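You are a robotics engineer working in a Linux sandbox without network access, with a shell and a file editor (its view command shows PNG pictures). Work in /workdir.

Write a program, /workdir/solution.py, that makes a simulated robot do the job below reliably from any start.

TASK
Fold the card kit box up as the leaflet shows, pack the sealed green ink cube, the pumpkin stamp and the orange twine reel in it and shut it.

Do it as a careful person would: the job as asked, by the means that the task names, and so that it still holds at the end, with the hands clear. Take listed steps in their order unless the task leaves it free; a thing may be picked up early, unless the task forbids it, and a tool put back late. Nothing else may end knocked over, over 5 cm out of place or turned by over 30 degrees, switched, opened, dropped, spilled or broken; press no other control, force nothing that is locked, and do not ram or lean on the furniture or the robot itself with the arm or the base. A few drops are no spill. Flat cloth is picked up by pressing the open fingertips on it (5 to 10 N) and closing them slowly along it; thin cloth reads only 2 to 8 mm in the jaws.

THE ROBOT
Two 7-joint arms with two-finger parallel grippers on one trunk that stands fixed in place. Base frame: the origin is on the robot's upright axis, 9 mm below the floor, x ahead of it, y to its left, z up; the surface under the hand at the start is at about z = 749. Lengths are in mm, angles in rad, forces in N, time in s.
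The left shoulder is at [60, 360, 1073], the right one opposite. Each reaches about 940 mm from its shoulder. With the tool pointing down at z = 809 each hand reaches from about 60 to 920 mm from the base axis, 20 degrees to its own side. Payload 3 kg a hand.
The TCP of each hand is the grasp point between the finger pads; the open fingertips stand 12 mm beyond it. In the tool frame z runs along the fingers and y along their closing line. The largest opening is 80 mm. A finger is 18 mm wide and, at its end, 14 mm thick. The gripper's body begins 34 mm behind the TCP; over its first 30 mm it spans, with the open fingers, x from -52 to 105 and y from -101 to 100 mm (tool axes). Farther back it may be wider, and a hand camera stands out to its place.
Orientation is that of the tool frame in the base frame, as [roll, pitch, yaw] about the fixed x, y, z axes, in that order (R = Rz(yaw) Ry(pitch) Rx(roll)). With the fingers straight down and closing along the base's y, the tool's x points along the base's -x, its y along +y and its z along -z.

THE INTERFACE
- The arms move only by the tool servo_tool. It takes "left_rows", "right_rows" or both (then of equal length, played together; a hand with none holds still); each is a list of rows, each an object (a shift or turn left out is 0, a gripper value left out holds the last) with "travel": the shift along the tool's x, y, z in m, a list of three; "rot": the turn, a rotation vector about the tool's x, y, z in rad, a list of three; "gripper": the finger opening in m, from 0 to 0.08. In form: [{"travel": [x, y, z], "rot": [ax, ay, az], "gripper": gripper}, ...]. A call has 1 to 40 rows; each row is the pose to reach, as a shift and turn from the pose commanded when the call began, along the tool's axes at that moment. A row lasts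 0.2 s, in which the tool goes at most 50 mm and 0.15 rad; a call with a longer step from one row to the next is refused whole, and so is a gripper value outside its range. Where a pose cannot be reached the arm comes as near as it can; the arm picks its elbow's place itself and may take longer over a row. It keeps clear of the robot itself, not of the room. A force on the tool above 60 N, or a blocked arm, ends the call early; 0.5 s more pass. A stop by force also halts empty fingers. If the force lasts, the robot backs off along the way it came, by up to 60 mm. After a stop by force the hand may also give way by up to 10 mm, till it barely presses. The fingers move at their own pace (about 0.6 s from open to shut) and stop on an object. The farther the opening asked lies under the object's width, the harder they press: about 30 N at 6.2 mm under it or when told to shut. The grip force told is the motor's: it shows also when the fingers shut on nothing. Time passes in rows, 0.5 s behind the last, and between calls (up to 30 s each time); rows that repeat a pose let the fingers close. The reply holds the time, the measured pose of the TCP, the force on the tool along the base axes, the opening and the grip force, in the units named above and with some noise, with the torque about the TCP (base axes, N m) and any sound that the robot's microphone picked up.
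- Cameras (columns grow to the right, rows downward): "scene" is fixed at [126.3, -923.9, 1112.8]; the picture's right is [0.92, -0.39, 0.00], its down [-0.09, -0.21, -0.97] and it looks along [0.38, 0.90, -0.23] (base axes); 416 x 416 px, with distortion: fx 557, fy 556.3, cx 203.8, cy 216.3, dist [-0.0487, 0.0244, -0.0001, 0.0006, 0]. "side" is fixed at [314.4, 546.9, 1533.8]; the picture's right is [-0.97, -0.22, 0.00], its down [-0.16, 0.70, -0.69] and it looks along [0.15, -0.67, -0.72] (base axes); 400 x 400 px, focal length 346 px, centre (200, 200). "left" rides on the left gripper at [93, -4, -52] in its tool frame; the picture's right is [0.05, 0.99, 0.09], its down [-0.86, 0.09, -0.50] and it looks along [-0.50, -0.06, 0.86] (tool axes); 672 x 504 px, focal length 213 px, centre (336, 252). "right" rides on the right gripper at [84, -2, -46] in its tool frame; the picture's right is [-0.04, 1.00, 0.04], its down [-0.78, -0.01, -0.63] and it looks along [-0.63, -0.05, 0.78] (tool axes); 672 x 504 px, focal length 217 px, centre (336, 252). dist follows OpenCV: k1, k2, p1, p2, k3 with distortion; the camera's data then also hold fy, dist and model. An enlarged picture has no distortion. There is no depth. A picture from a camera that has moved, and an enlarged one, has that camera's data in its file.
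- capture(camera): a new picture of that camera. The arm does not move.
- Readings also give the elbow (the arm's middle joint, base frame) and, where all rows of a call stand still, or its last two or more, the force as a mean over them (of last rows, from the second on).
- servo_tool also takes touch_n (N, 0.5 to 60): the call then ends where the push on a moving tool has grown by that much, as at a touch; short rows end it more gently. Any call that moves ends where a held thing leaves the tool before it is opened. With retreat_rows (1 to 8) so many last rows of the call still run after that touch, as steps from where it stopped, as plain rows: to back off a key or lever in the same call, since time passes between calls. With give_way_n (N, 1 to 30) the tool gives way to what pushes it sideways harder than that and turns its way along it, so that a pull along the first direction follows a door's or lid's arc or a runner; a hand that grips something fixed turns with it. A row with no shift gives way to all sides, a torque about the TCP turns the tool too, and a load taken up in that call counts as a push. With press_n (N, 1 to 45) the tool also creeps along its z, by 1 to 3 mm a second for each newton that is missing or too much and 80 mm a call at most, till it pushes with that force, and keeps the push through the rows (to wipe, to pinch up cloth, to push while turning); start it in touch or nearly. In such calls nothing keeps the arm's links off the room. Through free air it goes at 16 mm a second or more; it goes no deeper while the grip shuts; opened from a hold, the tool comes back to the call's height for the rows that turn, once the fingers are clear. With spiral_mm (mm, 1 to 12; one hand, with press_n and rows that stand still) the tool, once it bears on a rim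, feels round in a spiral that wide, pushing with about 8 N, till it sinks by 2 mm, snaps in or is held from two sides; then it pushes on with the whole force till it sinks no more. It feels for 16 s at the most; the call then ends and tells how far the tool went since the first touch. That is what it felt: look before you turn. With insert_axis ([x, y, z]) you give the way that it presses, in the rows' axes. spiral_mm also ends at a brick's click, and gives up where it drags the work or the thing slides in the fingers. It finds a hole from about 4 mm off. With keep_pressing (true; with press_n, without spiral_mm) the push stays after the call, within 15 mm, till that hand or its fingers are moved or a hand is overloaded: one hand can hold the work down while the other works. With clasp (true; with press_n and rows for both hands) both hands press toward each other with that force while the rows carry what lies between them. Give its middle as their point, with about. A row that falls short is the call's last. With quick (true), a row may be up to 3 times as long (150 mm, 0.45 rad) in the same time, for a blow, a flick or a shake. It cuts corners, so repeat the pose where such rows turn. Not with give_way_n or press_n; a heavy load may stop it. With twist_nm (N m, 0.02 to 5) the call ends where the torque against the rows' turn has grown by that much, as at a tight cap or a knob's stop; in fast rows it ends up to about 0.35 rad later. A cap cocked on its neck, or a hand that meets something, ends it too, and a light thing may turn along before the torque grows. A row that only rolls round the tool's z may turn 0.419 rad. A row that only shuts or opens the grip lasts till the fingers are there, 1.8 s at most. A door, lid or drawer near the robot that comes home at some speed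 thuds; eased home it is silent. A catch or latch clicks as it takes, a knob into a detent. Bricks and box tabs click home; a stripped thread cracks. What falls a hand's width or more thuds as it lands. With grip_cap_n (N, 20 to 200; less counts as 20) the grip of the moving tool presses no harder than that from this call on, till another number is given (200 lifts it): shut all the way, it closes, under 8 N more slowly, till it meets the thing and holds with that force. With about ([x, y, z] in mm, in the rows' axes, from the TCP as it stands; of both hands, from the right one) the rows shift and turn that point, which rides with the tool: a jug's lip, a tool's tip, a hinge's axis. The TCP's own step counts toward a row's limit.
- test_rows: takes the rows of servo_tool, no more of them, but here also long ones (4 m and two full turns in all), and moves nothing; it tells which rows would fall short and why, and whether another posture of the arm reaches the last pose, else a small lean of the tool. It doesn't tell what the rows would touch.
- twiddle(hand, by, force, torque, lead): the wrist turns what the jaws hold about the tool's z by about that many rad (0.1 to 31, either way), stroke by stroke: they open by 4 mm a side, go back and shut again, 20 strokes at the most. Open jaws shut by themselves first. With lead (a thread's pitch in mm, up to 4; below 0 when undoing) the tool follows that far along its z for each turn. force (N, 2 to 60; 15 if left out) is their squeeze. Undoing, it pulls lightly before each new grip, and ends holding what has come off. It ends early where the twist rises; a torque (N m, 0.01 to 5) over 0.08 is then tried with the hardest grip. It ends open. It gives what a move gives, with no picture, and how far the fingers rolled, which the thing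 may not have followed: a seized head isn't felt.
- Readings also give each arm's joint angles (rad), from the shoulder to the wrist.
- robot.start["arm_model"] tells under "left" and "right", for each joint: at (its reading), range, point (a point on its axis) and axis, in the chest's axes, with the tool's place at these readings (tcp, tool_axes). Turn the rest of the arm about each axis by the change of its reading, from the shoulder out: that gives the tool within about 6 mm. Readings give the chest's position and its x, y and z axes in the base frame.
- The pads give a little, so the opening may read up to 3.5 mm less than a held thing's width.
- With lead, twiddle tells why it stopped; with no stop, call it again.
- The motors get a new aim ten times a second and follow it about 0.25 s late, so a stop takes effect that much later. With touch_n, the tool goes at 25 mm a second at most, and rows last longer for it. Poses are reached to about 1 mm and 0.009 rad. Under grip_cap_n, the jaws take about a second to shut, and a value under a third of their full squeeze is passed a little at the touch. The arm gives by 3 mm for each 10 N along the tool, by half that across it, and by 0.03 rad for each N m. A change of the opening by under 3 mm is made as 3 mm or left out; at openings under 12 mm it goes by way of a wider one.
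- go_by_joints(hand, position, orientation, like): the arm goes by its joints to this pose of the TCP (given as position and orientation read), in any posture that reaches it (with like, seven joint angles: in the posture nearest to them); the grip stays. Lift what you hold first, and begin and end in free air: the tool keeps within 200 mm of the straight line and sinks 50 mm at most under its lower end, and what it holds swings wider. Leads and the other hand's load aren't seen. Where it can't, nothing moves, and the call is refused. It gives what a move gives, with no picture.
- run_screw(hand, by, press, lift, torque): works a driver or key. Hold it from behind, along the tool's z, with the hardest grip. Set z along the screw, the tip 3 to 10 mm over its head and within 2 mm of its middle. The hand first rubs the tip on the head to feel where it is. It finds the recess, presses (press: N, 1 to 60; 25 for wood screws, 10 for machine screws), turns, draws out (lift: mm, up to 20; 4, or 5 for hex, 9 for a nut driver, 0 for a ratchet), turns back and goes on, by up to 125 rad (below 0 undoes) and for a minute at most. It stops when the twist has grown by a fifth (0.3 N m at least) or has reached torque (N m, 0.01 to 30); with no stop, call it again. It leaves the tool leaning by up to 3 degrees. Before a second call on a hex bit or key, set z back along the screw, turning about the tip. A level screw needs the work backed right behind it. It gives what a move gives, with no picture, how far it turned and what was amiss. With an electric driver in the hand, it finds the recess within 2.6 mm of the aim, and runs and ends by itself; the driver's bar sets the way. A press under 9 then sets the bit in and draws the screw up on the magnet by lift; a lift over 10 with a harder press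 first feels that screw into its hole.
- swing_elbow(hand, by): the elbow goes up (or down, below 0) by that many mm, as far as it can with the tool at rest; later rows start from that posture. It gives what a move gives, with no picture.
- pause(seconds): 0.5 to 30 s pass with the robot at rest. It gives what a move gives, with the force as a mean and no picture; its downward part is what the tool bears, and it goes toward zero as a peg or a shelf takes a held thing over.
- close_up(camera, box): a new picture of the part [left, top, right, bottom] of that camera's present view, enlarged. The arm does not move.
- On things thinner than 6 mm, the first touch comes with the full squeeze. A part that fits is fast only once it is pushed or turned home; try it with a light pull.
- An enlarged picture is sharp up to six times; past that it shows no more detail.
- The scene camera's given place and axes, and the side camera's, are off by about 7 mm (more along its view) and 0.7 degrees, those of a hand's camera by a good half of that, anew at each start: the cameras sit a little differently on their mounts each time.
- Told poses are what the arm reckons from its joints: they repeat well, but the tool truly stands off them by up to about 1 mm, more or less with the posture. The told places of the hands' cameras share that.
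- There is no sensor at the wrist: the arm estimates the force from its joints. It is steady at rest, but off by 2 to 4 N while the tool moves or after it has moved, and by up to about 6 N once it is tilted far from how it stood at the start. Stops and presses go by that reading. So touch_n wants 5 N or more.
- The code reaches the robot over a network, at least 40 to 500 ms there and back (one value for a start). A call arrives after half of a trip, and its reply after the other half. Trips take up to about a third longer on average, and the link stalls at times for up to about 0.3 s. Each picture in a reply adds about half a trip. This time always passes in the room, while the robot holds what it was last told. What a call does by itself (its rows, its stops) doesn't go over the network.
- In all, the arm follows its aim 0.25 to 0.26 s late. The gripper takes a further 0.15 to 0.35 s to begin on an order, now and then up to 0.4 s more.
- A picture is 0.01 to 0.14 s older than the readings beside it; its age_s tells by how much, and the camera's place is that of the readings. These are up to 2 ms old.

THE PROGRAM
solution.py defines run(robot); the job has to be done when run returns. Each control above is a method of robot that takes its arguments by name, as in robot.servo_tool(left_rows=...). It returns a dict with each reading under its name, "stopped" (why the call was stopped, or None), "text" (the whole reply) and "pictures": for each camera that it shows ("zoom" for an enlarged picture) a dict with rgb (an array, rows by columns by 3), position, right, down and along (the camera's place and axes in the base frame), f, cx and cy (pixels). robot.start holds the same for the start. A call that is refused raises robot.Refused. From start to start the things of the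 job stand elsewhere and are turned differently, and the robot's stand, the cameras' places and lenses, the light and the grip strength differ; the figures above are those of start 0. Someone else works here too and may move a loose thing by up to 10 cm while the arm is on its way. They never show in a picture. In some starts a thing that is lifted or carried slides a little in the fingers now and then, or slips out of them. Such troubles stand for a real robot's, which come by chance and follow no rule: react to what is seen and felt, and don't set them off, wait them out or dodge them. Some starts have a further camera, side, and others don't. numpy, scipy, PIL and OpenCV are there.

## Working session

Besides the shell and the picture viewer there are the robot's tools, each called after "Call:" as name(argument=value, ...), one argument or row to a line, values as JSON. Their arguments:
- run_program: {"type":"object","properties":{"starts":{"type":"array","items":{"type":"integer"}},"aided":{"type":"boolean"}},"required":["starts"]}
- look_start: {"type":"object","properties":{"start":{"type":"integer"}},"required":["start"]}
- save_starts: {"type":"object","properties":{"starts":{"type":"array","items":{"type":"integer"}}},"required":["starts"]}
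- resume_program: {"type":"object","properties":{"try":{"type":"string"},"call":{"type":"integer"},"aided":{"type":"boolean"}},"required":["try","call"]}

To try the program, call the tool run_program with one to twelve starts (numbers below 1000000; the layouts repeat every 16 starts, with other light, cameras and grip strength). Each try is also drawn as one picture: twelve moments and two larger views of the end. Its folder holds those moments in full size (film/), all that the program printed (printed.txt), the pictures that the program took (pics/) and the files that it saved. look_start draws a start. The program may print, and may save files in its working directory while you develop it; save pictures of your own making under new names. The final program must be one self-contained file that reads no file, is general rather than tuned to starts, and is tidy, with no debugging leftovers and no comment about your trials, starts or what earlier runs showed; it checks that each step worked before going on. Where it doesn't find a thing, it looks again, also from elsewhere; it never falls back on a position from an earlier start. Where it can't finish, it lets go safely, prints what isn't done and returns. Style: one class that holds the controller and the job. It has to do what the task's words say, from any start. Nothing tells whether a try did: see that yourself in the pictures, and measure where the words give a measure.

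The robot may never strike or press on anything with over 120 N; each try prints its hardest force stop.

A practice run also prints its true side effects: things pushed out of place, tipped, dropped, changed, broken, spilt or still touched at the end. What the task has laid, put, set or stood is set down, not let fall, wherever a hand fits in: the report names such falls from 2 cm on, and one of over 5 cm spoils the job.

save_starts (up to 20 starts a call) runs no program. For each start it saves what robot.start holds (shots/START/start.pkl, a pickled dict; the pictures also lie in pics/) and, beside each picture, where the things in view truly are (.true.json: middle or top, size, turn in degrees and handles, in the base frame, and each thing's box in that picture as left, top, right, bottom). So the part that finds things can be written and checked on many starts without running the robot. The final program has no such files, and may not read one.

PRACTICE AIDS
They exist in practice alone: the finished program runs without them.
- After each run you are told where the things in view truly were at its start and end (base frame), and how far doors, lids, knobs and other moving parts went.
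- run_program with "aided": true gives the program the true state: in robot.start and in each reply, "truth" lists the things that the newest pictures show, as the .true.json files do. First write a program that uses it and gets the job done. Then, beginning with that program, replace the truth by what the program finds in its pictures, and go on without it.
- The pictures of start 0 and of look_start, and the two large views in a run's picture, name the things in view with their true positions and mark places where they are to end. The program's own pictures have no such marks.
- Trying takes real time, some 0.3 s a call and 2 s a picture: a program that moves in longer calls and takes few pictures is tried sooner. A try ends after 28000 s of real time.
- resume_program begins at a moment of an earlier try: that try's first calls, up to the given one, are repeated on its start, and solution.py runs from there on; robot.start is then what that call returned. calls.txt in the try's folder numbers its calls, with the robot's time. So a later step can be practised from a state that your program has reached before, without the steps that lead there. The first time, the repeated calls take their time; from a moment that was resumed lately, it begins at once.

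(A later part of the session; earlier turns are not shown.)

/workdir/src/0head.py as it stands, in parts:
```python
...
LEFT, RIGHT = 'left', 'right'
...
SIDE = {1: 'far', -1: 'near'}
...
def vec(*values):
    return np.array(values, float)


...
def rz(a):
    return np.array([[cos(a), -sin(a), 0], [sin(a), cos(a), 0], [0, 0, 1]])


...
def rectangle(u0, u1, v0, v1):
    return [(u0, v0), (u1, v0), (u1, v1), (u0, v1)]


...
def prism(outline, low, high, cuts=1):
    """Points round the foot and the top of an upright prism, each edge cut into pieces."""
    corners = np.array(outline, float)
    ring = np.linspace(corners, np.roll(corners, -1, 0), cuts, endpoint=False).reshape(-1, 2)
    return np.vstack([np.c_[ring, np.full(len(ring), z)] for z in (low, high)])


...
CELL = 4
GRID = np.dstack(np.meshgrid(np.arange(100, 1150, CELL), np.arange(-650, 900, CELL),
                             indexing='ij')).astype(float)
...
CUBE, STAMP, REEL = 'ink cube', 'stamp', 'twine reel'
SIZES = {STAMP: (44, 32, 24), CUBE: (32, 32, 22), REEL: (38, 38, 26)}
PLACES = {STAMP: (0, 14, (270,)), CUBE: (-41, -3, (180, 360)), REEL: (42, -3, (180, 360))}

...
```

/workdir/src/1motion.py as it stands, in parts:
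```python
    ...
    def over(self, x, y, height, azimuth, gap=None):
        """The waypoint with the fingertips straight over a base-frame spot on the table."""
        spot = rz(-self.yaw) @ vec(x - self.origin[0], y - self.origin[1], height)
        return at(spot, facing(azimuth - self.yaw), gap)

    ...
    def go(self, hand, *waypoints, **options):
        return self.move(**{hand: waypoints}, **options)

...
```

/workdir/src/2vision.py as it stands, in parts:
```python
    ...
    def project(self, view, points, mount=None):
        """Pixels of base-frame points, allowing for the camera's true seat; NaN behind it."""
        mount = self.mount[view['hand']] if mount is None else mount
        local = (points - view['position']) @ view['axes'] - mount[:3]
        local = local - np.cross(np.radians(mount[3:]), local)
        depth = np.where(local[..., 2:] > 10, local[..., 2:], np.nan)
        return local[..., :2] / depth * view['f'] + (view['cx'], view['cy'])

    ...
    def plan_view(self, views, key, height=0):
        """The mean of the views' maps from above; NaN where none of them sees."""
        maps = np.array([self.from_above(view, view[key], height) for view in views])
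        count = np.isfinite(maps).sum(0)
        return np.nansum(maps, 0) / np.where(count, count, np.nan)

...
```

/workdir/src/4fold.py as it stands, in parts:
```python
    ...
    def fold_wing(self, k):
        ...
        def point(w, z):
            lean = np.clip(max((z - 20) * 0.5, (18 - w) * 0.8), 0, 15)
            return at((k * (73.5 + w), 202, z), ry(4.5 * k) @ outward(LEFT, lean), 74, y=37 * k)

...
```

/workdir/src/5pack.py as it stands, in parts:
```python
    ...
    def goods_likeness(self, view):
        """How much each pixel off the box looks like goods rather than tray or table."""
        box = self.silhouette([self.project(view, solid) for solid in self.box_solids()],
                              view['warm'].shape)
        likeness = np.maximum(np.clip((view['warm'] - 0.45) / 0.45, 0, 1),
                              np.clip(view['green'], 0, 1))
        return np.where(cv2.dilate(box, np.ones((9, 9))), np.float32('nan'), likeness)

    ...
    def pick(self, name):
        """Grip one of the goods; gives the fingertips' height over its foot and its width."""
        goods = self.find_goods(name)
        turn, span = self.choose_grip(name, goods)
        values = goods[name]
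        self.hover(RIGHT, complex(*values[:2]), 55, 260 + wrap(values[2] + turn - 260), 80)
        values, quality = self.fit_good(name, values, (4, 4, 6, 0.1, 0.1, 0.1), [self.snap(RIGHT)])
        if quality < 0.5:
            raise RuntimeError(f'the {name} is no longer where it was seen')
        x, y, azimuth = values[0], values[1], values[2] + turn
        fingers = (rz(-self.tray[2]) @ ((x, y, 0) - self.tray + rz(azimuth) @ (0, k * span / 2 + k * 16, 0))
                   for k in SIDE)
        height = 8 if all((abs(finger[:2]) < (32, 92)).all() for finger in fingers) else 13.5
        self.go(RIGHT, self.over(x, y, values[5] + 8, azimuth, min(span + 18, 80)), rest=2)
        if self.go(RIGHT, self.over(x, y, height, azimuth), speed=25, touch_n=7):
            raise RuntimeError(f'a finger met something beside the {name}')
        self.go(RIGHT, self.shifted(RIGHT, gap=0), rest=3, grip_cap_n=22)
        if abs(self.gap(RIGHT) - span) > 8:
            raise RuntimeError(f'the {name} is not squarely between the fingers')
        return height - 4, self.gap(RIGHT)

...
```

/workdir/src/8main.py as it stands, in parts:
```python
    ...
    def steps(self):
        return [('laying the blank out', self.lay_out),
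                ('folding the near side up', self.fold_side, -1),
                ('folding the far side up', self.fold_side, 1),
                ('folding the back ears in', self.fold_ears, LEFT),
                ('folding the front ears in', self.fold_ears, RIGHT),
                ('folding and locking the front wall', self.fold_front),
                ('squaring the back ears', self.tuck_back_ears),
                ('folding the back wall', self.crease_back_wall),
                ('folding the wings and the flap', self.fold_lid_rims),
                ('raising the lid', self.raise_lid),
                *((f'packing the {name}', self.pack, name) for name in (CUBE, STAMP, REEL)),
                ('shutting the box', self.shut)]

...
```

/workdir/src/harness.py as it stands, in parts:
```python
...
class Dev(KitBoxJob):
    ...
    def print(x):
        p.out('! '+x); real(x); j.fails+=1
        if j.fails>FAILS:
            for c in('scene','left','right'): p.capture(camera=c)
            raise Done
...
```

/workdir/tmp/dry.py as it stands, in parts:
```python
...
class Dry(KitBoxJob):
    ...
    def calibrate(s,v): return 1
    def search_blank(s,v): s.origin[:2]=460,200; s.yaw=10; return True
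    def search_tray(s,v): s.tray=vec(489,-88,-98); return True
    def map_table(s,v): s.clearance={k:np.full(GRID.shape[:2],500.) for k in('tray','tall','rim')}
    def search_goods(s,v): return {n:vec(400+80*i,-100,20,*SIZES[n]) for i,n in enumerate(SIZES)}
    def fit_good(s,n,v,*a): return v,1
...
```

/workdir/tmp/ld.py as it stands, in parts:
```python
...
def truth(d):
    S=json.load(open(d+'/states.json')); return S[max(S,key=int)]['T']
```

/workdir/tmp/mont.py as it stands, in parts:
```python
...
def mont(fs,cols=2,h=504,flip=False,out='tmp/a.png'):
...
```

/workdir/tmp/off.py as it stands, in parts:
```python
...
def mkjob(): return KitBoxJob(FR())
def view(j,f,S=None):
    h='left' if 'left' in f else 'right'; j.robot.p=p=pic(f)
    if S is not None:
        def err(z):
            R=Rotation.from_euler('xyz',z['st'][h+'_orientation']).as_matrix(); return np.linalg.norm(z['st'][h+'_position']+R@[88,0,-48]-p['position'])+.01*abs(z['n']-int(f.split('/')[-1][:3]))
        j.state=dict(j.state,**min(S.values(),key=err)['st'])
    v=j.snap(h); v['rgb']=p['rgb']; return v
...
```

```bash
cd /workdir; tail -8 src/4fold.py; sed -n 1,85p src/5pack.py; cat tmp/off.py tmp/t5.py; cat tmp/mont.py
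```

```text
            (97, 30, 35, 30))), speed=80, rest=8)
        self.go(LEFT, self.on_lid(60, 25, 45, 40), self.on_lid(30, 20, 70, 42),
                at((0, 200, 90), outward(LEFT, 25)))
        self.release(RIGHT)
        self.folds['lid'] = 18
        self.stand_by({'back wall': 45})
        self.require('back wall', 30)

    # ------------------------------------------------------------------ packing

    def goods_likeness(self, view):
        """How much each pixel off the box looks like goods rather than tray or table."""
        box = self.silhouette([self.project(view, solid) for solid in self.box_solids()],
                              view['warm'].shape)
        likeness = np.maximum(np.clip((view['warm'] - 0.45) / 0.45, 0, 1),
                              np.clip(view['green'], 0, 1))
        return np.where(cv2.dilate(box, np.ones((9, 9))), np.float32('nan'), likeness)

    def fit_good(self, name, start, spread, views):
        """Fit x, y, yaw, length, width and the top's height of one of the goods to the views."""
        def draw(values, view):
            x, y, yaw, length, width, top = values
            solid = prism(unit * (length / 2, width / 2), 4, top)
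            return [self.project(view, solid @ rz(yaw).T + (x, y, self.origin[2]))]

        turns = np.arange(0, 360, 20)
        unit = np.c_[cos(turns), sin(turns)] if name == REEL else np.array(rectangle(-1, 1, -1, 1))
        return self.fit(draw, start, spread, views, list(map(self.goods_likeness, views)),
                        (10, 8, 6, 4, 3, 3))

    def search_goods(self, views):
        """The goods that lie outside the box, by name, each as fit_good gives it."""
        for view in views:
            view['goods'] = self.goods_likeness(view)
        goods, warm, green = (np.nan_to_num(self.plan_view(views, key, 27))
                              for key in ('goods', 'warm', 'green'))
        goods *= (self.clearance['tall'] > 12) & (self.clearance['rim'] > 12)
        alone = cv2.blur(goods, (17, 17)) < 0.65
        colours = {CUBE: green > 0.5, STAMP: warm > 2, REEL: (warm > 1.05) & (green < 0.5)}
        found = {}
        for name, colour in colours.items():
            if name in self.packed:
                continue
            score = alone * cv2.GaussianBlur(goods * (1 + colour), (0, 0), 1.8)
            for other in found.values():
                score *= np.linalg.norm(GRID - other[:2], axis=2) > 32
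            if score.max() > 0.8:
                spot = GRID[np.unravel_index(score.argmax(), score.shape)]
                length, width, height = SIZES[name]
                fits = [self.fit_good(name, vec(*spot, yaw, length, width, height + 4),
                                      (10, 10, 40, 3, 3, 3), views) for yaw in range(0, 180, 30)]
                values, quality = max(fits, key=lambda result: result[1])
                if quality > 0.5:
                    found[name] = values
        return found

    def find_goods(self, name):
        """Look over the tray, then round it, till the named one of the goods is seen."""
        tray, box = complex(*self.tray[:2]), complex(*self.origin[:2])
        for spot, height in ((tray, 165), ((tray + box) / 2, 200), (tray - 60, 280)):
            views = []
            for azimuth in (270, 180):
                self.hover(RIGHT, spot, height, azimuth, 80)
                views.append(self.snap(RIGHT))
            goods = self.search_goods(views)
            if name in goods:
                return goods
        raise RuntimeError(f'the {name} was not found')

    def choose_grip(self, name, goods):
        """The hand's turn against a thing and the width to grip, with most room for the fingers."""
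        x, y, yaw, length, width, _ = goods[name]
        others = [values for other, values in goods.items() if other != name]
        grips = []
        for turn in range(0, 360, 15 if name == REEL else 90):
            span = length if turn % 180 == 90 else width
            azimuth = 260 + wrap(yaw + turn - 260)
            heading = np.exp(1j * np.radians(azimuth))
            fingers = complex(x, y) + heading * 1j * (span / 2 + 16) * vec(1, -1)
            body = complex(x, y) + heading * np.array([105, 100j, -100j])
            room = min([12, self.room('tall', body).min() - 15]
                       + [abs(fingers - complex(*o[:2])).min() - np.hypot(*o[3:5]) / 2 - 10
                          for o in others])
            if 135 < azimuth < 375:
                grips.append((room - abs(azimuth - 240) / 30 - 2 * span, turn, span))
        return max(grips)[1:]

    def pick(self, name):
        """Grip one of the goods; gives the fingertips' height over its foot and its width."""
        goods = self.find_goods(name)
        turn, span = self.choose_grip(name, goods)
        values = goods[name]
        self.hover(RIGHT, complex(*values[:2]), 55, 260 + wrap(values[2] + turn - 260), 80)
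"""offline use of the vision code on saved pictures"""
import sys,pickle,time; sys.path.insert(0,'/workdir/tmp'); from ld import *
from mont import mont
exec(''.join(open(f).read() for f in sorted(glob.glob('/workdir/src/[0-8]*.py'))))
np.set_printoptions(precision=2,suppress=True,linewidth=200)
class FR:
    def __init__(s): s.start=pickle.load(open('/workdir/shots/1/start.pkl','rb'))
    def capture(s,camera): return {'pictures':{camera:s.p}}
def mkjob(): return KitBoxJob(FR())
def view(j,f,S=None):
    h='left' if 'left' in f else 'right'; j.robot.p=p=pic(f)
    if S is not None:
        def err(z):
            R=Rotation.from_euler('xyz',z['st'][h+'_orientation']).as_matrix(); return np.linalg.norm(z['st'][h+'_position']+R@[88,0,-48]-p['position'])+.01*abs(z['n']-int(f.split('/')[-1][:3]))
        j.state=dict(j.state,**min(S.values(),key=err)['st'])
    v=j.snap(h); v['rgb']=p['rgb']; return v
def overlay(j,v,solids):
    m=j.silhouette([j.project(v,s) for s in solids],v['warm'].shape); im=np.clip(v['rgb']/j.white[v['hand']]*1.2,0,255).astype('u1')
    im[np.isnan(v['warm'])]//=np.array([2,2,1],'u1'); im[m>cv2.erode(m,None)]=(0,255,0); return im[:,:,::-1].copy()
from off import *
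for d in sorted(glob.glob('runs/067_*')):
    T=truth(d); S=json.load(open(d+'/states.json')); fs=sorted(glob.glob(d+'/pics/0*[th].png'))[2:]; t=T['card kit box']
    j=mkjob(); vs=[view(j,f,S) for f in fs]
    j.search_blank(vs[:2]); j.origin[2]=z=t['foot_top_z'][0]; j.calibrate(vs); j.search_tray(vs[:2]); j.map_table(vs[:2])
    t0=time.time(); g=j.search_goods(vs[5:7]); o=d[-2:]+' %.1f'%(time.time()-t0)
    for n,x in g.items():
        t=[t for k,t in T.items() if k.endswith(n)][0]; e=x-np.r_[t['centre'][:2],t['yaw'],t['size'][:2],t['foot_top_z'][1]-z]; e[2]=wrap(e[2],90)*(n!=REEL)
        y,q=j.fit_good(n,x,(4,4,6,.1,.1,.1),vs[7:]); o+=f' {n[-4:]}{np.round(e).astype(int)} q{q:.1f} {j.choose_grip(n,g)[0]}'
    print(' '.join(o.split()))
import sys,cv2,numpy as np
def mont(fs,cols=2,h=504,flip=False,out='tmp/a.png'):
    ims=[]
    for f in fs:
        a=cv2.imread(f) if isinstance(f,str) else f
        a=cv2.resize(a,(int(a.shape[1]*h/a.shape[0]),h),interpolation=cv2.INTER_AREA if a.shape[0]>h else cv2.INTER_CUBIC)
        if flip:a=a[::-1,::-1].copy()
        if isinstance(f,str): cv2.putText(a,f.split('/')[-1][:-4],(3,14),0,0.5,(0,255,255),1)
        ims.append(a)
    w=max(a.shape[1] for a in ims)
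    ims=[np.pad(a,((0,0),(0,w-a.shape[1]),(0,0))) for a in ims]
    while len(ims)%cols: ims.append(ims[0]*0)
    cv2.imwrite(out,np.vstack([np.hstack(ims[i:i+cols]) for i in range(0,len(ims),cols)]))
if __name__=='__main__':
    mont(sys.argv[4:],int(sys.argv[1]),int(sys.argv[2]),int(sys.argv[3]))
```

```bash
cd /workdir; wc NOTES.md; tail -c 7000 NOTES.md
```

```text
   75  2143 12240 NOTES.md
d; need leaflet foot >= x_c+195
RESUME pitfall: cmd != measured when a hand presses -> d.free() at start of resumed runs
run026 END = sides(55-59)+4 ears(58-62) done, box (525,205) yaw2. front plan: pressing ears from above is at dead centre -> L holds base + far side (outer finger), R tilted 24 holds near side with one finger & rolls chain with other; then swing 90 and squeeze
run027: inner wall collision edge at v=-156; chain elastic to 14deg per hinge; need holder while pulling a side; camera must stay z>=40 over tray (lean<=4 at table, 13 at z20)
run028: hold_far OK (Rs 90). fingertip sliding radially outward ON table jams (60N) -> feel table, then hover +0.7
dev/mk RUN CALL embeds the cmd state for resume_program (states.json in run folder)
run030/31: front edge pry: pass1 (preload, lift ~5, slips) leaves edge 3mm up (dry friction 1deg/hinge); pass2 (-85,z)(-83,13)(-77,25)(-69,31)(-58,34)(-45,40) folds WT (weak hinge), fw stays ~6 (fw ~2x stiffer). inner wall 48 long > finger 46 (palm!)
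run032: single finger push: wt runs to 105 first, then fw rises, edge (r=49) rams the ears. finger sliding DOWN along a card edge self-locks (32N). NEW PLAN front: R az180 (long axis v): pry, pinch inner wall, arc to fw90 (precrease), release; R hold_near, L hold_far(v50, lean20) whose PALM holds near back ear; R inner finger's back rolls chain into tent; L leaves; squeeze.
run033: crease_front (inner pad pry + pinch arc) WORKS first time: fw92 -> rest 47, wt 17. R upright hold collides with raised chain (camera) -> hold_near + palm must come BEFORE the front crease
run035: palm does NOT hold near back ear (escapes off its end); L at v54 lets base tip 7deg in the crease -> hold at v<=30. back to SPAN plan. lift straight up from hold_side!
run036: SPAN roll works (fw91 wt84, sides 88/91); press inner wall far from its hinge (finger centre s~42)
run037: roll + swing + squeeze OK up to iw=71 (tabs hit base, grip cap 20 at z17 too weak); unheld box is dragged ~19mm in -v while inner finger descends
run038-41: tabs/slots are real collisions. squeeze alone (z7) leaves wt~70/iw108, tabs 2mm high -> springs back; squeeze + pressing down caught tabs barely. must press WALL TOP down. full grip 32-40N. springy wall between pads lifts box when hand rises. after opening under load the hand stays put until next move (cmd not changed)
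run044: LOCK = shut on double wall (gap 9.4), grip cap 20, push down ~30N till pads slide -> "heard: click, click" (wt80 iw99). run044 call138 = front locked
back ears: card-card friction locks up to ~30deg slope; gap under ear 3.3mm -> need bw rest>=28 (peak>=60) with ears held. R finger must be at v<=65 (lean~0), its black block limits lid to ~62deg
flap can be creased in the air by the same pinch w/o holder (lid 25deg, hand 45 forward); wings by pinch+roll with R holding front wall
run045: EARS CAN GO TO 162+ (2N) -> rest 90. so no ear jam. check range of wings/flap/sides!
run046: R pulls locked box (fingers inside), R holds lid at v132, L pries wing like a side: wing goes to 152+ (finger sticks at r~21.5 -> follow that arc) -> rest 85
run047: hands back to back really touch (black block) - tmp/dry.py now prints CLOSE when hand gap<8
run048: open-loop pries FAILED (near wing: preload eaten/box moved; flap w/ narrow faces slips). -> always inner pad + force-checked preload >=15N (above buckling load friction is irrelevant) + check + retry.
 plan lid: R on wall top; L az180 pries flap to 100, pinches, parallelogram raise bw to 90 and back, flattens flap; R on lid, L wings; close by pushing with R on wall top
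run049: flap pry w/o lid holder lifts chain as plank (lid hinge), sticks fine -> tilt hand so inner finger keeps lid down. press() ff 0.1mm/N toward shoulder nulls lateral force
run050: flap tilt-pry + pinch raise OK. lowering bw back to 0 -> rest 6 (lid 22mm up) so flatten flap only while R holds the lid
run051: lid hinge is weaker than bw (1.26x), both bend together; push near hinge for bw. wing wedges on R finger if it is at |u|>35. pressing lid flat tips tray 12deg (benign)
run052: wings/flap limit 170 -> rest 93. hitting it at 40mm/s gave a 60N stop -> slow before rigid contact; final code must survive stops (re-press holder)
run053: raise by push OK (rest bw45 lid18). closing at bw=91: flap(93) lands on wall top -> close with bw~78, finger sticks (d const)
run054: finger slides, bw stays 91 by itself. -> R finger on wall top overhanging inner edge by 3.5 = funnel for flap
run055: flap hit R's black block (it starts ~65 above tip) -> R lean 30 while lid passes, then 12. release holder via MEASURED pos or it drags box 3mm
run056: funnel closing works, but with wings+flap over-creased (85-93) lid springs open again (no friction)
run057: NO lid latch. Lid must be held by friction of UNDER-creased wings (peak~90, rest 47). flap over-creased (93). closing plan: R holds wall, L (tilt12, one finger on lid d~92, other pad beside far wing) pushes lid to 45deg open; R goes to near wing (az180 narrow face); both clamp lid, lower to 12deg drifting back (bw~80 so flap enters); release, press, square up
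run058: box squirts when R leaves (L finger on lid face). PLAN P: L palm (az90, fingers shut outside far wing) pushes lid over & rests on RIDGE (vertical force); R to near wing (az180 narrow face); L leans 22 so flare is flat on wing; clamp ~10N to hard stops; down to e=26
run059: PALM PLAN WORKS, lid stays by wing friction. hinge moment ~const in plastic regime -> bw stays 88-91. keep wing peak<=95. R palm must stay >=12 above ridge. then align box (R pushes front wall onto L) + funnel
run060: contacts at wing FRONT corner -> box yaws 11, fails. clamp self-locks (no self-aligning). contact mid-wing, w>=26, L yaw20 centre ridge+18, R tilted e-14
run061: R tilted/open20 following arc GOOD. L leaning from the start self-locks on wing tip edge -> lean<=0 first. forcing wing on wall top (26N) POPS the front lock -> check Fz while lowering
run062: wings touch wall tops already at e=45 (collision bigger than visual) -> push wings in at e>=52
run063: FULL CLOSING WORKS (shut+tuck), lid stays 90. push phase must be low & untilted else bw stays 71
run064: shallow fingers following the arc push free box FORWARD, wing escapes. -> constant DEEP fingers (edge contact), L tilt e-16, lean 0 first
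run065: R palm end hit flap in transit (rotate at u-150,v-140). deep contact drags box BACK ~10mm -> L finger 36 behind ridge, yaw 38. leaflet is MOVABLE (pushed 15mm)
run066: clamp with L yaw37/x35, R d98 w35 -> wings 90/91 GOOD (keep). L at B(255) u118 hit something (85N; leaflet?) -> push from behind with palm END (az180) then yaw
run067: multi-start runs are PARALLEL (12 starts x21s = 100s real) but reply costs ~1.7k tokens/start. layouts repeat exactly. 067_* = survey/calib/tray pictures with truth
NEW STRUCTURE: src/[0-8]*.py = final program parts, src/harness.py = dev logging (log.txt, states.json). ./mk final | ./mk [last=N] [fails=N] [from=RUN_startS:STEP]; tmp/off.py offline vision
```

```bash
cd /workdir; cat > tmp/t6.py <<'EOF'
from off import *
ims=[]
for d in sorted(glob.glob('runs/067_*')):
    T=truth(d); S=json.load(open(d+'/states.json')); fs=sorted(glob.glob(d+'/pics/0*[th].png'))[2:]; t=T['card kit box']
    j=mkjob(); vs=[view(j,f,S) for f in fs]
    j.search_blank(vs[:2]); j.origin[2]=z=t['foot_top_z'][0]; j.calibrate(vs); j.search_tray(vs[:2]); j.map_table(vs[:2])
    g=j.search_goods(vs[5:7]); t=T['orange twine reel']; x0=np.r_[t['centre'][:2],0,t['size'][:2],t['foot_top_z'][1]-z]
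    x,q=j.fit_good(REEL,x0,(10,10,40,3,3,3),vs[5:7])
    goods, warm, green = (np.nan_to_num(j.plan_view(vs[5:7], key, 27)) for key in ('goods', 'warm', 'green'))
    goods *= (j.clearance['tall'] > 12) & (j.clearance['rim'] > 12)
    alone = cv2.blur(goods, (17, 17)) < 0.65
    score = alone * cv2.GaussianBlur(goods * (1 + ((warm > 1.05) & (green < 0.5))), (0, 0), 1.8)
    for n in (CUBE,STAMP): score *= np.linalg.norm(GRID - g[n][:2], axis=2) > 32
    c=tuple(np.round((x0[:2]-GRID[0,0])/CELL).astype(int))
    print(d[-2:],REEL in g,x0,x-x0,'q%.2f'%q,'score %.2f max %.2f'%(score[c],score.max()),GRID[np.unravel_index(score.argmax(), score.shape)],t['tilt'])
    p=j.project(vs[5],np.array(t['centre'],float)).astype(int); ims.append(np.clip(vs[5]['rgb'][max(p[1]-60,0):p[1]+60,max(p[0]-60,0):p[0]+60,::-1]*1.2,0,255).astype('u1'))
mont(ims,6,200)
EOF
python3 tmp/t6.py
```

```text
16 True [ 465. -275.    0.   38.   38.   30.] [ 0.16 -1.44 -1.1   0.11  0.34  0.23] q1.00 score 1.95 max 1.96 [ 464. -278.] 0
18 False [ 509. -125.    0.   35.   35.   30.] [ 0.87 -0.42 -7.74  1.7   1.24 -0.7 ] q0.98 score 1.92 max 1.99 [956. 114.] 0
19 False [ 384. -132.    0.   38.   38.   29.] [-1.33 -0.09  4.35  1.19  1.67 -2.91] q1.00 score 1.93 max 2.00 [916. 134.] 0
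20 False [ 526. -267.    0.   41.   41.   29.] [-1.01 -1.25 -3.05 -0.15 -0.35 -0.53] q1.00 score 1.98 max 2.00 [948. -94.] 0
21 False [ 580. -126.    0.   36.   36.   32.] [ 0.59 -0.99 -2.47  0.3   0.41 -1.42] q1.00 score 1.94 max 1.98 [900. 106.] 0
22 False [ 705. -152.    0.   37.   37.   29.] [ 2.45 -1.42 -2.34  0.38  0.34 -1.54] q1.00 score 1.95 max 2.00 [988. -54.] 0
24 False [527. -76.   0.  38.  38.  31.] [-0.25  0.4   1.36 -0.66 -0.18 -0.7 ] q1.00 score 1.95 max 1.96 [ 460. -406.] 0
25 False [ 737. -171.    0.   37.   37.   30.] [ 0.23 -0.52 -0.58  0.48 -0.02 -1.74] q1.00 score 1.94 max 2.00 [1056.   18.] 0
27 True [512.  78.   0.  38.  38.  29.] [ 1.   -0.32 -9.17  0.81  0.2  -2.5 ] q1.00 score 1.94 max 1.96 [512.  74.] 0
28 False [ 514. -264.    0.   40.   40.   28.] [ 0.65 -0.88 -4.08  1.42  2.34 -3.26] q1.00 score 1.95 max 2.00 [1004.  -78.] 0
29 True [ 586. -296.    0.   36.   36.   28.] [-0.3  -0.69 -0.89  2.31  1.27 -3.78] q1.00 score 1.90 max 1.90 [ 588. -298.] 0
30 False [410. -28.   0.  35.  35.  31.] [-0.46  0.03 -2.12  0.4   0.98 -2.02] q1.00 score 1.89 max 1.99 [972. 286.] 0
```

View /workdir/tmp/a.png

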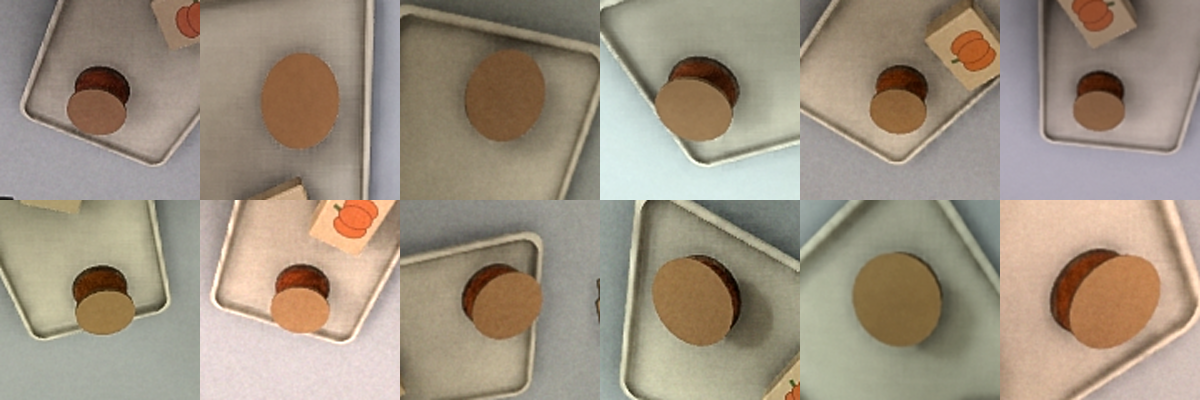

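```bash
cd /workdir; cat > tmp/ed.py <<'EOF'
import glob
def rep(a,b,n=1):
    fs=[f for f in glob.glob('/workdir/src/*.py') if a in open(f).read()]
    c=sum(open(f).read().count(a) for f in fs)
    assert c==n,(c,a[:80])
    for f in fs: s=open(f).read(); open(f,'w').write(s.replace(a,b))
def method(name,text):
    import re
    for f in glob.glob('/workdir/src/[0-8]*.py'):
        s=open(f).read(); m=re.search(r'^    def '+name+r'\(.*?(?=^    (?:def |@|# ---)|^\S|\Z)',s,re.S|re.M)
        if m: open(f,'w').write(s[:m.start()]+(text.strip('\n')+'\n\n' if text else '')+s[m.end():]); return
    raise KeyError(name)
EOF
cat > tmp/e.py <<'EOF'
from ed import *
rep("PLACES = {STAMP: (0, 14, (270,)), CUBE: (-41, -3, (180, 360)), REEL: (42, -3, (180, 360))}","PLACES = {CUBE: (0, 30, (270,)), STAMP: (-39, -7, (180, 360)), REEL: (41, -4, (180, 360))}")
rep("SIZES = {STAMP: (44, 32, 24), CUBE: (32, 32, 22), REEL: (38, 38, 26)}","SIZES = {CUBE: (32, 32, 22), STAMP: (44, 32, 24), REEL: (38, 38, 26)}")
rep("for name in (CUBE, STAMP, REEL)),","for name in PLACES),")
method('search_goods','''
    def search_goods(self, views):
        """The goods that lie outside the box, by name, each as fit_good gives it."""
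        for view in views:
            view['goods'] = self.goods_likeness(view)
        goods, warm, green = (np.nan_to_num(self.plan_view(views, key, 27))
                              for key in ('goods', 'warm', 'green'))
        goods *= (self.clearance['tall'] > 12) & (self.clearance['rim'] > 12)
        likely = (cv2.blur(goods, (17, 17)) < 0.65) * (1 - self.clearance['tray'] / 300)
        colours = {CUBE: green > 0.5, STAMP: warm > 2, REEL: (warm > 1.05) & (green < 0.5)}
        found = {}
        for name in [name for name in colours if name not in self.packed]:
            score = likely * cv2.GaussianBlur(goods * (1 + colours[name]), (0, 0), 1.8)
            length, width, height = SIZES[name]
            while name not in found and score.max() > 0.8:
                spot = GRID[np.unravel_index(score.argmax(), score.shape)]
                score *= np.linalg.norm(GRID - spot, axis=2) > 32
                fits = [self.fit_good(name, vec(*spot, yaw, length, width, height + 4),
                                      (10, 10, 40, 3, 3, 2), views) for yaw in range(0, 180, 30)]
                values, quality = max(fits, key=lambda result: result[1])
                if quality > 0.5:
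                    found[name] = values
                    likely = likely * (np.linalg.norm(GRID - values[:2], axis=2) > 32)
        return found
''')
rep('''        fingers = (rz(-self.tray[2]) @ ((x, y, 0) - self.tray + rz(azimuth) @ (0, k * span / 2 + k * 16, 0))
                   for k in SIDE)
        height = 8 if all((abs(finger[:2]) < (32, 92)).all() for finger in fingers) else 13.5
        self.go(RIGHT, self.over(x, y, values[5] + 8, azimuth, min(span + 18, 80)), rest=2)
''','''        tips = prism(rectangle(-9, 9, -span / 2 - 23, span / 2 + 23), 0, 0) @ rz(azimuth).T
        tips = (tips + (x, y, 0) - self.tray) @ rz(self.tray[2])
        height = 8 if (abs(tips[:, :2]) < (44, 104)).all() else 13.5
        self.go(RIGHT, self.over(x, y, 38, azimuth, min(span + 18, 80)), rest=2)
''')
rep("(k * (73.5 + w), 202, z)","(k * (73.5 + w), 204, z)")
EOF
python3 tmp/e.py; python3 tmp/t5.py; ./mk last=4
```

```text
16 0.4 cube[ 0 0 0 -1 0 0] q1.0 180 tamp[ 0 0 0 -11 11 -3] q1.0 270 reel[ 0 -1 0 0 0 0] q1.0 240
18 0.4 cube[ 0 0 0 -2 -3 0] q1.0 270 tamp[1 0 1 0 1 0] q1.0 180 reel[ 1 0 0 2 1 -1] q0.9 165
19 0.4 cube[ 0 -1 0 -3 -1 0] q1.0 270 tamp[-1 0 1 0 -1 -3] q1.0 180 reel[-1 0 0 1 2 -2] q1.0 270
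20 0.3 cube[ 0 1 1 -1 -1 -4] q1.0 270 tamp[ 1 -1 0 -13 11 -2] q1.0 90 reel[-2 -1 0 -1 -2 1] q1.0 180
21 0.4 cube[-1 0 0 -1 -1 -2] q1.0 270 tamp[ 0 0 0 1 0 -1] q0.8 180 reel[ 1 -1 0 1 1 -2] q1.0 285
22 0.4 cube[-1 -2 1 1 1 -4] q1.0 270 tamp[ 1 -2 1 1 1 -4] q1.0 180 reel[ 2 -1 0 0 0 0] q1.0 240
24 0.4 cube[ 0 0 0 -1 0 -2] q1.0 180 tamp[ 1 0 0 0 0 -1] q0.7 180 reel[ 0 0 0 -1 0 -1] q1.0 240
25 0.4 cube[-1 0 0 -1 -1 -2] q1.0 270 tamp[ 0 0 0 0 0 -3] q1.0 180 reel[ 0 -1 0 0 0 -1] q1.0 210
27 0.4 cube[ 1 -1 -1 0 0 1] q1.0 270 tamp[ 1 0 0 -12 11 0] q1.0 90 reel[ 1 -1 0 -1 1 -1] q0.8 90
28 0.3 cube[ 0 0 -1 -3 -2 0] q1.0 270 tamp[ 1 0 0 0 1 -2] q0.9 180 reel[ 1 -1 0 1 2 -2] q1.0 270
29 0.4 cube[ 1 -2 -1 -1 -2 -2] q0.9 270 tamp[ 1 -1 0 -12 12 -4] q0.9 90 reel[ 0 -1 0 2 1 -3] q0.8 240
30 0.4 cube[ 0 -2 0 -1 -1 -1] q1.0 270 tamp[-1 -1 0 1 1 -4] q1.0 180 reel[ 0 0 0 1 1 -2] q1.0 270
CLOSE 1 row 0/2 [('fold_front', 923), ('release', 283)]
CLOSE 0 row 0/6 [('fold_front', 923), ('release', 285)]
CLOSE 6 row 1/2 [('fold_lid_rims', 1033), ('fold_wing', 1016), ('pry', 790)]
CLOSE 5 row 0/1 [('fold_lid_rims', 1033), ('fold_wing', 1016), ('pry', 790)]
CLOSE 5 row 0/1 [('fold_lid_rims', 1033), ('fold_wing', 1016), ('pry', 790)]
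CLOSE 6 row 1/2 [('fold_lid_rims', 1033), ('fold_wing', 1016), ('pry', 786)]
CLOSE 3 row 1/2 [('fold_lid_rims', 1033), ('fold_wing', 1016), ('pry', 790)]
CLOSE 2 row 0/1 [('fold_lid_rims', 1033), ('fold_wing', 1016), ('pry', 790)]
CLOSE 3 row 0/1 [('fold_lid_rims', 1033), ('fold_wing', 1016), ('pry', 790)]
CLOSE 4 row 0/8 [('fold_lid_rims', 1033), ('fold_wing', 1016), ('pry', 795)]
CLOSE 6 row 1/2 [('fold_lid_rims', 1033), ('fold_wing', 1016), ('pry', 796)]
CLOSE 4 row 1/10 [('fold_lid_rims', 1033), ('fold_wing', 1020)]
The box is folded, packed and shut.
dry: 534 s, 327 calls
```

Call:
run_program(
  starts=[16,18,19,21],
  aided=true,
)

```text
start 16: the program ran to its end; ended at 40 s after 28 calls; force stops 0; side effects: none; picture: runs/068_start16/film.png
truly, at the start (base frame, mm): card kit box middle [541.0, -25.0, 750.0], turned 88.0 degrees; sealed green ink cube middle [331.0, -232.0, 762.0], turned -106.0 degrees; card kit box inside top [539.0, -25.0, 752.0], turned 88.0 degrees; pumpkin stamp middle [395.0, -218.0, 765.0], turned 114.0 degrees; orange twine reel middle [465.0, -275.0, 766.0], turned -67.0 degrees; kit goods tray middle [404.0, -236.0, 754.0], turned 66.0 degrees; card kit box right lid wing middle [372.0, 68.0, 750.0], turned to 0.0 degrees (shut 90.0, open 0.0); card kit box right back ear middle [458.0, 75.0, 750.0], turned to 0.0 degrees (shut 90.0, open 0.0); card kit box lid middle [372.0, -19.0, 750.0], turned to -0.0 degrees (shut 90.0, open 0.0); card kit box back wall middle [454.0, -22.0, 750.0], turned to -0.0 degrees (shut 90.0, open 0.0); card kit box left side middle [537.0, -122.0, 750.0], turned to 0.0 degrees (shut 90.0, open 0.0); card kit box left back ear middle [451.0, -119.0, 750.0], turned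 to 0.0 degrees (shut 90.0, open 0.0); card kit box lid flap middle [294.0, -16.0, 750.0], turned to 0.0 degrees (shut 90.0, open 0.0); card kit box right side middle [544.0, 72.0, 750.0], turned to 0.0 degrees (shut 90.0, open 0.0); card kit box left front ear middle [626.0, -126.0, 750.0], turned to -0.0 degrees (shut 90.0, open 0.0); card kit box left lid wing middle [366.0, -106.0, 750.0], turned to 0.0 degrees (shut 90.0, open 0.0)
truly, at the end (base frame, mm): card kit box middle [541.0, -25.0, 750.0], turned 88.0 degrees; sealed green ink cube middle [331.0, -232.0, 762.0], turned -106.0 degrees; card kit box inside top [539.0, -25.0, 752.0], turned 88.0 degrees; pumpkin stamp middle [395.0, -218.0, 765.0], turned 114.0 degrees; orange twine reel middle [465.0, -275.0, 766.0], turned -67.0 degrees; card kit box back wall middle [454.0, -22.0, 750.0], turned to -0.0 degrees (shut 90.0, open 0.0); card kit box left side middle [537.0, -122.0, 750.0], turned to 0.0 degrees (shut 90.0, open 0.0); card kit box right side middle [544.0, 72.0, 750.0], turned to 0.0 degrees (shut 90.0, open 0.0); card kit box left back ear middle [451.0, -119.0, 750.0], turned to 0.0 degrees (shut 90.0, open 0.0); card kit box right back ear middle [458.0, 75.0, 750.0], turned to 0.0 degrees (shut 90.0, open 0.0); card kit box lid middle [372.0, -19.0, 750.0], turned to -0.0 degrees (shut 90.0, open 0.0); card kit box front wall middle [628.0, -29.0, 750.0], turned to -0.0 degrees (shut 90.0, open 0.0); card kit box wall top middle [652.0, -29.0, 750.0], turned to -0.0 degrees (shut 90.0, open 0.0); card kit box left lid wing middle [366.0, -106.0, 750.0], turned to 0.0 degrees (shut 90.0, open 0.0); card kit box right lid wing middle [372.0, 68.0, 750.0], turned to 0.0 degrees (shut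 90.0, open 0.0); card kit box left front ear middle [626.0, -126.0, 750.0], turned to -0.0 degrees (shut 90.0, open 0.0)
truly, parts that move: card kit box right lid wing turns from 90 (shut) to 0 (open) degrees: 0 at the start, 0 to 0 on the way, 0 at the end; card kit box right back ear turns from 90 (shut) to 0 (open) degrees: 0 at the start, 0 to 0 on the way, 0 at the end; card kit box lid turns from 90 (shut) to 0 (open) degrees: -0 at the start, -0 to -0 on the way, -0 at the end; card kit box back wall turns from 90 (shut) to 0 (open) degrees: -0 at the start, -0 to -0 on the way, -0 at the end; card kit box left side turns from 90 (shut) to 0 (open) degrees: 0 at the start, 0 to 0 on the way, 0 at the end; card kit box left back ear turns from 90 (shut) to 0 (open) degrees: 0 at the start, 0 to 0 on the way, 0 at the end; card kit box lid flap turns from 90 (shut) to 0 (open) degrees: 0 at the start, 0 to 0 on the way, 0 at the end; card kit box right side turns from 90 (shut) to 0 (open) degrees: 0 at the start, 0 to 0 on the way, 0 at the end
lay_out: the box does not look as it should
lay_out: the box does not look as it should

start 18: the program ran to its end; ended at 247 s after 149 calls; force stops 0; side effects: none; picture: runs/068_start18/film.png
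truly, at the start (base frame, mm): card kit box middle [652.0, 197.0, 743.0], turned 97.0 degrees; sealed green ink cube middle [655.0, -103.0, 756.0], turned 58.0 degrees; card kit box inside top [651.0, 197.0, 744.0], turned 97.0 degrees; pumpkin stamp middle [566.0, -135.0, 757.0], turned -66.0 degrees; orange twine reel middle [509.0, -125.0, 758.0], turned -23.0 degrees; card kit box right back ear middle [554.0, 282.0, 743.0], turned to 0.0 degrees (shut 90.0, open 0.0); card kit box back wall middle [566.0, 186.0, 743.0], turned to -0.0 degrees (shut 90.0, open 0.0); card kit box right lid wing middle [471.0, 261.0, 743.0], turned to 0.0 degrees (shut 90.0, open 0.0); card kit box lid middle [485.0, 175.0, 743.0], turned to -0.0 degrees (shut 90.0, open 0.0); card kit box right side middle [640.0, 293.0, 743.0], turned to 0.0 degrees (shut 90.0, open 0.0); card kit box left back ear middle [579.0, 90.0, 743.0], turned to 0.0 degrees (shut 90.0, open 0.0); card kit box lid flap middle [408.0, 165.0, 743.0], turned to 0.0 degrees (shut 90.0, open 0.0); card kit box left lid wing middle [493.0, 88.0, 743.0], turned to 0.0 degrees (shut 90.0, open 0.0); card kit box left side middle [665.0, 100.0, 743.0], turned to 0.0 degrees (shut 90.0, open 0.0); card kit box right front ear middle [728.0, 304.0, 743.0], turned to -0.0 degrees (shut 90.0, open 0.0); card kit box front wall middle [739.0, 208.0, 743.0], turned to -0.0 degrees (shut 90.0, open 0.0)
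truly, at the end (base frame, mm): card kit box middle [520.0, 128.0, 743.0], turned 4.0 degrees; sealed green ink cube middle [655.0, -103.0, 756.0], turned 58.0 degrees; card kit box inside top [520.0, 130.0, 744.0], turned 4.0 degrees; pumpkin stamp middle [566.0, -135.0, 757.0], turned -66.0 degrees; orange twine reel middle [509.0, -125.0, 758.0], turned -23.0 degrees; card kit box left front ear middle [459.0, 48.0, 771.0], turned to 61.5 degrees (shut 90.0, open 0.0); card kit box right front ear middle [592.0, 58.0, 771.0], turned to 62.1 degrees (shut 90.0, open 0.0); card kit box front wall middle [526.0, 41.0, 743.0], turned to 0.0 degrees (shut 90.0, open 0.0); card kit box wall top middle [528.0, 17.0, 743.0], turned to 0.0 degrees (shut 90.0, open 0.0); card kit box inner wall middle [530.0, -7.0, 743.0], turned to -0.0 degrees (shut 90.0, open 0.0); card kit box left side middle [434.0, 122.0, 761.0], turned to 61.4 degrees (shut 90.0, open 0.0); card kit box right side middle [606.0, 134.0, 761.0], turned to 61.6 degrees (shut 90.0, open 0.0); card kit box lid flap middle [503.0, 374.0, 743.0], turned to -0.0 degrees (shut 90.0, open 0.0); card kit box lid middle [508.0, 297.0, 743.0], turned to 0.0 degrees (shut 90.0, open 0.0); card kit box right lid wing middle [595.0, 305.0, 743.0], turned to 0.0 degrees (shut 90.0, open 0.0); card kit box left lid wing middle [421.0, 293.0, 743.0], turned to -0.0 degrees (shut 90.0, open 0.0)
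truly, parts that move: card kit box right back ear turns from 90 (shut) to 0 (open) degrees: 0 at the start, 0 to 111 on the way, 59 at the end; card kit box back wall turns from 90 (shut) to 0 (open) degrees: -0 at the start, -0 to -0 on the way, -0 at the end; card kit box right lid wing turns from 90 (shut) to 0 (open) degrees: 0 at the start, 0 to 0 on the way, 0 at the end; card kit box lid turns from 90 (shut) to 0 (open) degrees: -0 at the start, -0 to -0 on the way, 0 at the end; card kit box right side turns from 90 (shut) to 0 (open) degrees: 0 at the start, 0 to 116.1 on the way, 61.6 at the end; card kit box left back ear turns from 90 (shut) to 0 (open) degrees: 0 at the start, 0 to 113.5 on the way, 60.5 at the end; card kit box lid flap turns from 90 (shut) to 0 (open) degrees: 0 at the start, 0 to 0 on the way, -0 at the end; card kit box left lid wing turns from 90 (shut) to 0 (open) degrees: 0 at the start, 0 to 0 on the way, -0 at the end

start 19: the program ran to its end; ended at 42 s after 28 calls; force stops 0; side effects: none; picture: runs/068_start19/film.png
truly, at the start (base frame, mm): card kit box middle [573.0, 139.0, 733.0], turned 60.0 degrees; sealed green ink cube middle [562.0, -179.0, 745.0], turned -72.0 degrees; card kit box inside top [572.0, 140.0, 734.0], turned 60.0 degrees; pumpkin stamp middle [481.0, -129.0, 747.0], turned -140.0 degrees; orange twine reel middle [384.0, -132.0, 748.0], turned 42.0 degrees; card kit box right side middle [622.0, 223.0, 733.0], turned to 0.0 degrees (shut 90.0, open 0.0); card kit box right back ear middle [548.0, 267.0, 733.0], turned to 0.0 degrees (shut 90.0, open 0.0); kit goods tray middle [482.0, -148.0, 737.0], turned -96.0 degrees; card kit box back wall middle [498.0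, 184.0, 733.0], turned to -0.0 degrees (shut 90.0, open 0.0); card kit box right front ear middle [699.0, 178.0, 733.0], turned to -0.0 degrees (shut 90.0, open 0.0); card kit box front wall middle [648.0, 95.0, 733.0], turned to -0.0 degrees (shut 90.0, open 0.0); card kit box right lid wing middle [469.0, 302.0, 733.0], turned to 0.0 degrees (shut 90.0, open 0.0); card kit box wall top middle [669.0, 83.0, 733.0], turned to -0.0 degrees (shut 90.0, open 0.0); card kit box lid middle [427.0, 225.0, 733.0], turned to -0.0 degrees (shut 90.0, open 0.0); card kit box inner wall middle [689.0, 71.0, 733.0], turned to 0.0 degrees (shut 90.0, open 0.0); card kit box left side middle [524.0, 56.0, 733.0], turned to 0.0 degrees (shut 90.0, open 0.0)
truly, at the end (base frame, mm): card kit box middle [573.0, 139.0, 733.0], turned 60.0 degrees; sealed green ink cube middle [562.0, -179.0, 745.0], turned -72.0 degrees; card kit box inside top [572.0, 140.0, 734.0], turned 60.0 degrees; pumpkin stamp middle [481.0, -129.0, 747.0], turned -140.0 degrees; orange twine reel middle [384.0, -132.0, 748.0], turned 42.0 degrees; card kit box back wall middle [498.0, 184.0, 733.0], turned to -0.0 degrees (shut 90.0, open 0.0); card kit box right side middle [622.0, 223.0, 733.0], turned to 0.0 degrees (shut 90.0, open 0.0); card kit box right back ear middle [548.0, 267.0, 733.0], turned to 0.0 degrees (shut 90.0, open 0.0); card kit box left side middle [524.0, 56.0, 733.0], turned to 0.0 degrees (shut 90.0, open 0.0); card kit box left back ear middle [449.0, 100.0, 733.0], turned to 0.0 degrees (shut 90.0, open 0.0); card kit box front wall middle [648.0, 95.0, 733.0], turned to -0.0 degrees (shut 90.0, open 0.0); card kit box lid middle [427.0, 225.0, 733.0], turned to -0.0 degrees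 (shut 90.0, open 0.0); card kit box wall top middle [669.0, 83.0, 733.0], turned to -0.0 degrees (shut 90.0, open 0.0); card kit box right lid wing middle [469.0, 302.0, 733.0], turned to 0.0 degrees (shut 90.0, open 0.0); card kit box left lid wing middle [381.0, 151.0, 733.0], turned to 0.0 degrees (shut 90.0, open 0.0); card kit box right front ear middle [699.0, 178.0, 733.0], turned to -0.0 degrees (shut 90.0, open 0.0)
truly, parts that move: card kit box right side turns from 90 (shut) to 0 (open) degrees: 0 at the start, 0 to 0 on the way, 0 at the end; card kit box right back ear turns from 90 (shut) to 0 (open) degrees: 0 at the start, 0 to 0 on the way, 0 at the end; card kit box back wall turns from 90 (shut) to 0 (open) degrees: -0 at the start, -0 to -0 on the way, -0 at the end; card kit box right front ear turns from 90 (shut) to 0 (open) degrees: -0 at the start, -0 to -0 on the way, -0 at the end; card kit box front wall turns from 90 (shut) to 0 (open) degrees: -0 at the start, -0 to -0 on the way, -0 at the end; card kit box right lid wing turns from 90 (shut) to 0 (open) degrees: 0 at the start, 0 to 0 on the way, 0 at the end; card kit box wall top turns from 90 (shut) to 0 (open) degrees: -0 at the start, -0 to -0 on the way, -0 at the end; card kit box lid turns from 90 (shut) to 0 (open) degrees: -0 at the start, -0 to -0 on the way, -0 at the end
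lay_out: the box does not look as it should
lay_out: the box does not look as it should

start 21: the program ran to its end; ended at 38 s after 28 calls; force stops 0; side effects: none; picture: runs/068_start21/film.png
truly, at the start (base frame, mm): card kit box middle [417.0, 222.0, 749.0], turned -45.0 degrees; sealed green ink cube middle [459.0, -82.0, 762.0], turned 81.0 degrees; card kit box inside top [418.0, 223.0, 751.0], turned -45.0 degrees; pumpkin stamp middle [539.0, -85.0, 764.0], turned -140.0 degrees; orange twine reel middle [580.0, -126.0, 766.0], turned 133.0 degrees; card kit box right lid wing middle [600.0, 282.0, 749.0], turned to 0.0 degrees (shut 90.0, open 0.0); card kit box right back ear middle [547.0, 215.0, 749.0], turned to 0.0 degrees (shut 90.0, open 0.0); kit goods tray middle [525.0, -100.0, 753.0], turned 53.0 degrees; card kit box lid middle [536.0, 342.0, 749.0], turned to -0.0 degrees (shut 90.0, open 0.0); card kit box back wall middle [478.0, 284.0, 749.0], turned to -0.0 degrees (shut 90.0, open 0.0); card kit box lid flap middle [591.0, 397.0, 749.0], turned to 0.0 degrees (shut 90.0, open 0.0); card kit box right side middle [486.0, 153.0, 749.0], turned to 0.0 degrees (shut 90.0, open 0.0); card kit box left lid wing middle [476.0, 405.0, 749.0], turned to 0.0 degrees (shut 90.0, open 0.0); card kit box left back ear middle [409.0, 351.0, 749.0], turned to 0.0 degrees (shut 90.0, open 0.0); card kit box left side middle [348.0, 290.0, 749.0], turned to 0.0 degrees (shut 90.0, open 0.0); card kit box right front ear middle [423.0, 90.0, 749.0], turned to -0.0 degrees (shut 90.0, open 0.0)
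truly, at the end (base frame, mm): card kit box middle [417.0, 222.0, 749.0], turned -45.0 degrees; sealed green ink cube middle [459.0, -82.0, 762.0], turned 81.0 degrees; card kit box inside top [418.0, 223.0, 751.0], turned -45.0 degrees; pumpkin stamp middle [539.0, -85.0, 764.0], turned -140.0 degrees; orange twine reel middle [580.0, -126.0, 766.0], turned 133.0 degrees; card kit box back wall middle [478.0, 284.0, 749.0], turned to -0.0 degrees (shut 90.0, open 0.0); card kit box left back ear middle [409.0, 351.0, 749.0], turned to 0.0 degrees (shut 90.0, open 0.0); card kit box right back ear middle [547.0, 215.0, 749.0], turned to 0.0 degrees (shut 90.0, open 0.0); card kit box left side middle [348.0, 290.0, 749.0], turned to 0.0 degrees (shut 90.0, open 0.0); card kit box right side middle [486.0, 153.0, 749.0], turned to 0.0 degrees (shut 90.0, open 0.0); card kit box lid middle [536.0, 342.0, 749.0], turned to -0.0 degrees (shut 90.0, open 0.0); card kit box front wall middle [355.0, 160.0, 749.0], turned to -0.0 degrees (shut 90.0, open 0.0); card kit box left lid wing middle [476.0, 405.0, 749.0], turned to 0.0 degrees (shut 90.0, open 0.0); card kit box right lid wing middle [600.0, 282.0, 749.0], turned to 0.0 degrees (shut 90.0, open 0.0); card kit box wall top middle [339.0, 143.0, 749.0], turned to -0.0 degrees (shut 90.0, open 0.0); card kit box left front ear middle [286.0, 227.0, 749.0], turned to -0.0 degrees (shut 90.0, open 0.0)
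truly, parts that move: card kit box right lid wing turns from 90 (shut) to 0 (open) degrees: 0 at the start, 0 to 0 on the way, 0 at the end; card kit box right back ear turns from 90 (shut) to 0 (open) degrees: 0 at the start, 0 to 0 on the way, 0 at the end; card kit box lid turns from 90 (shut) to 0 (open) degrees: -0 at the start, -0 to -0 on the way, -0 at the end; card kit box back wall turns from 90 (shut) to 0 (open) degrees: -0 at the start, -0 to -0 on the way, -0 at the end; card kit box lid flap turns from 90 (shut) to 0 (open) degrees: 0 at the start, 0 to 0 on the way, 0 at the end; card kit box right side turns from 90 (shut) to 0 (open) degrees: 0 at the start, 0 to 0 on the way, 0 at the end; card kit box left lid wing turns from 90 (shut) to 0 (open) degrees: 0 at the start, 0 to 0 on the way, 0 at the end; card kit box left back ear turns from 90 (shut) to 0 (open) degrees: 0 at the start, 0 to 0 on the way, 0 at the end
lay_out: the box does not look as it should
lay_out: the box does not look as it should
```

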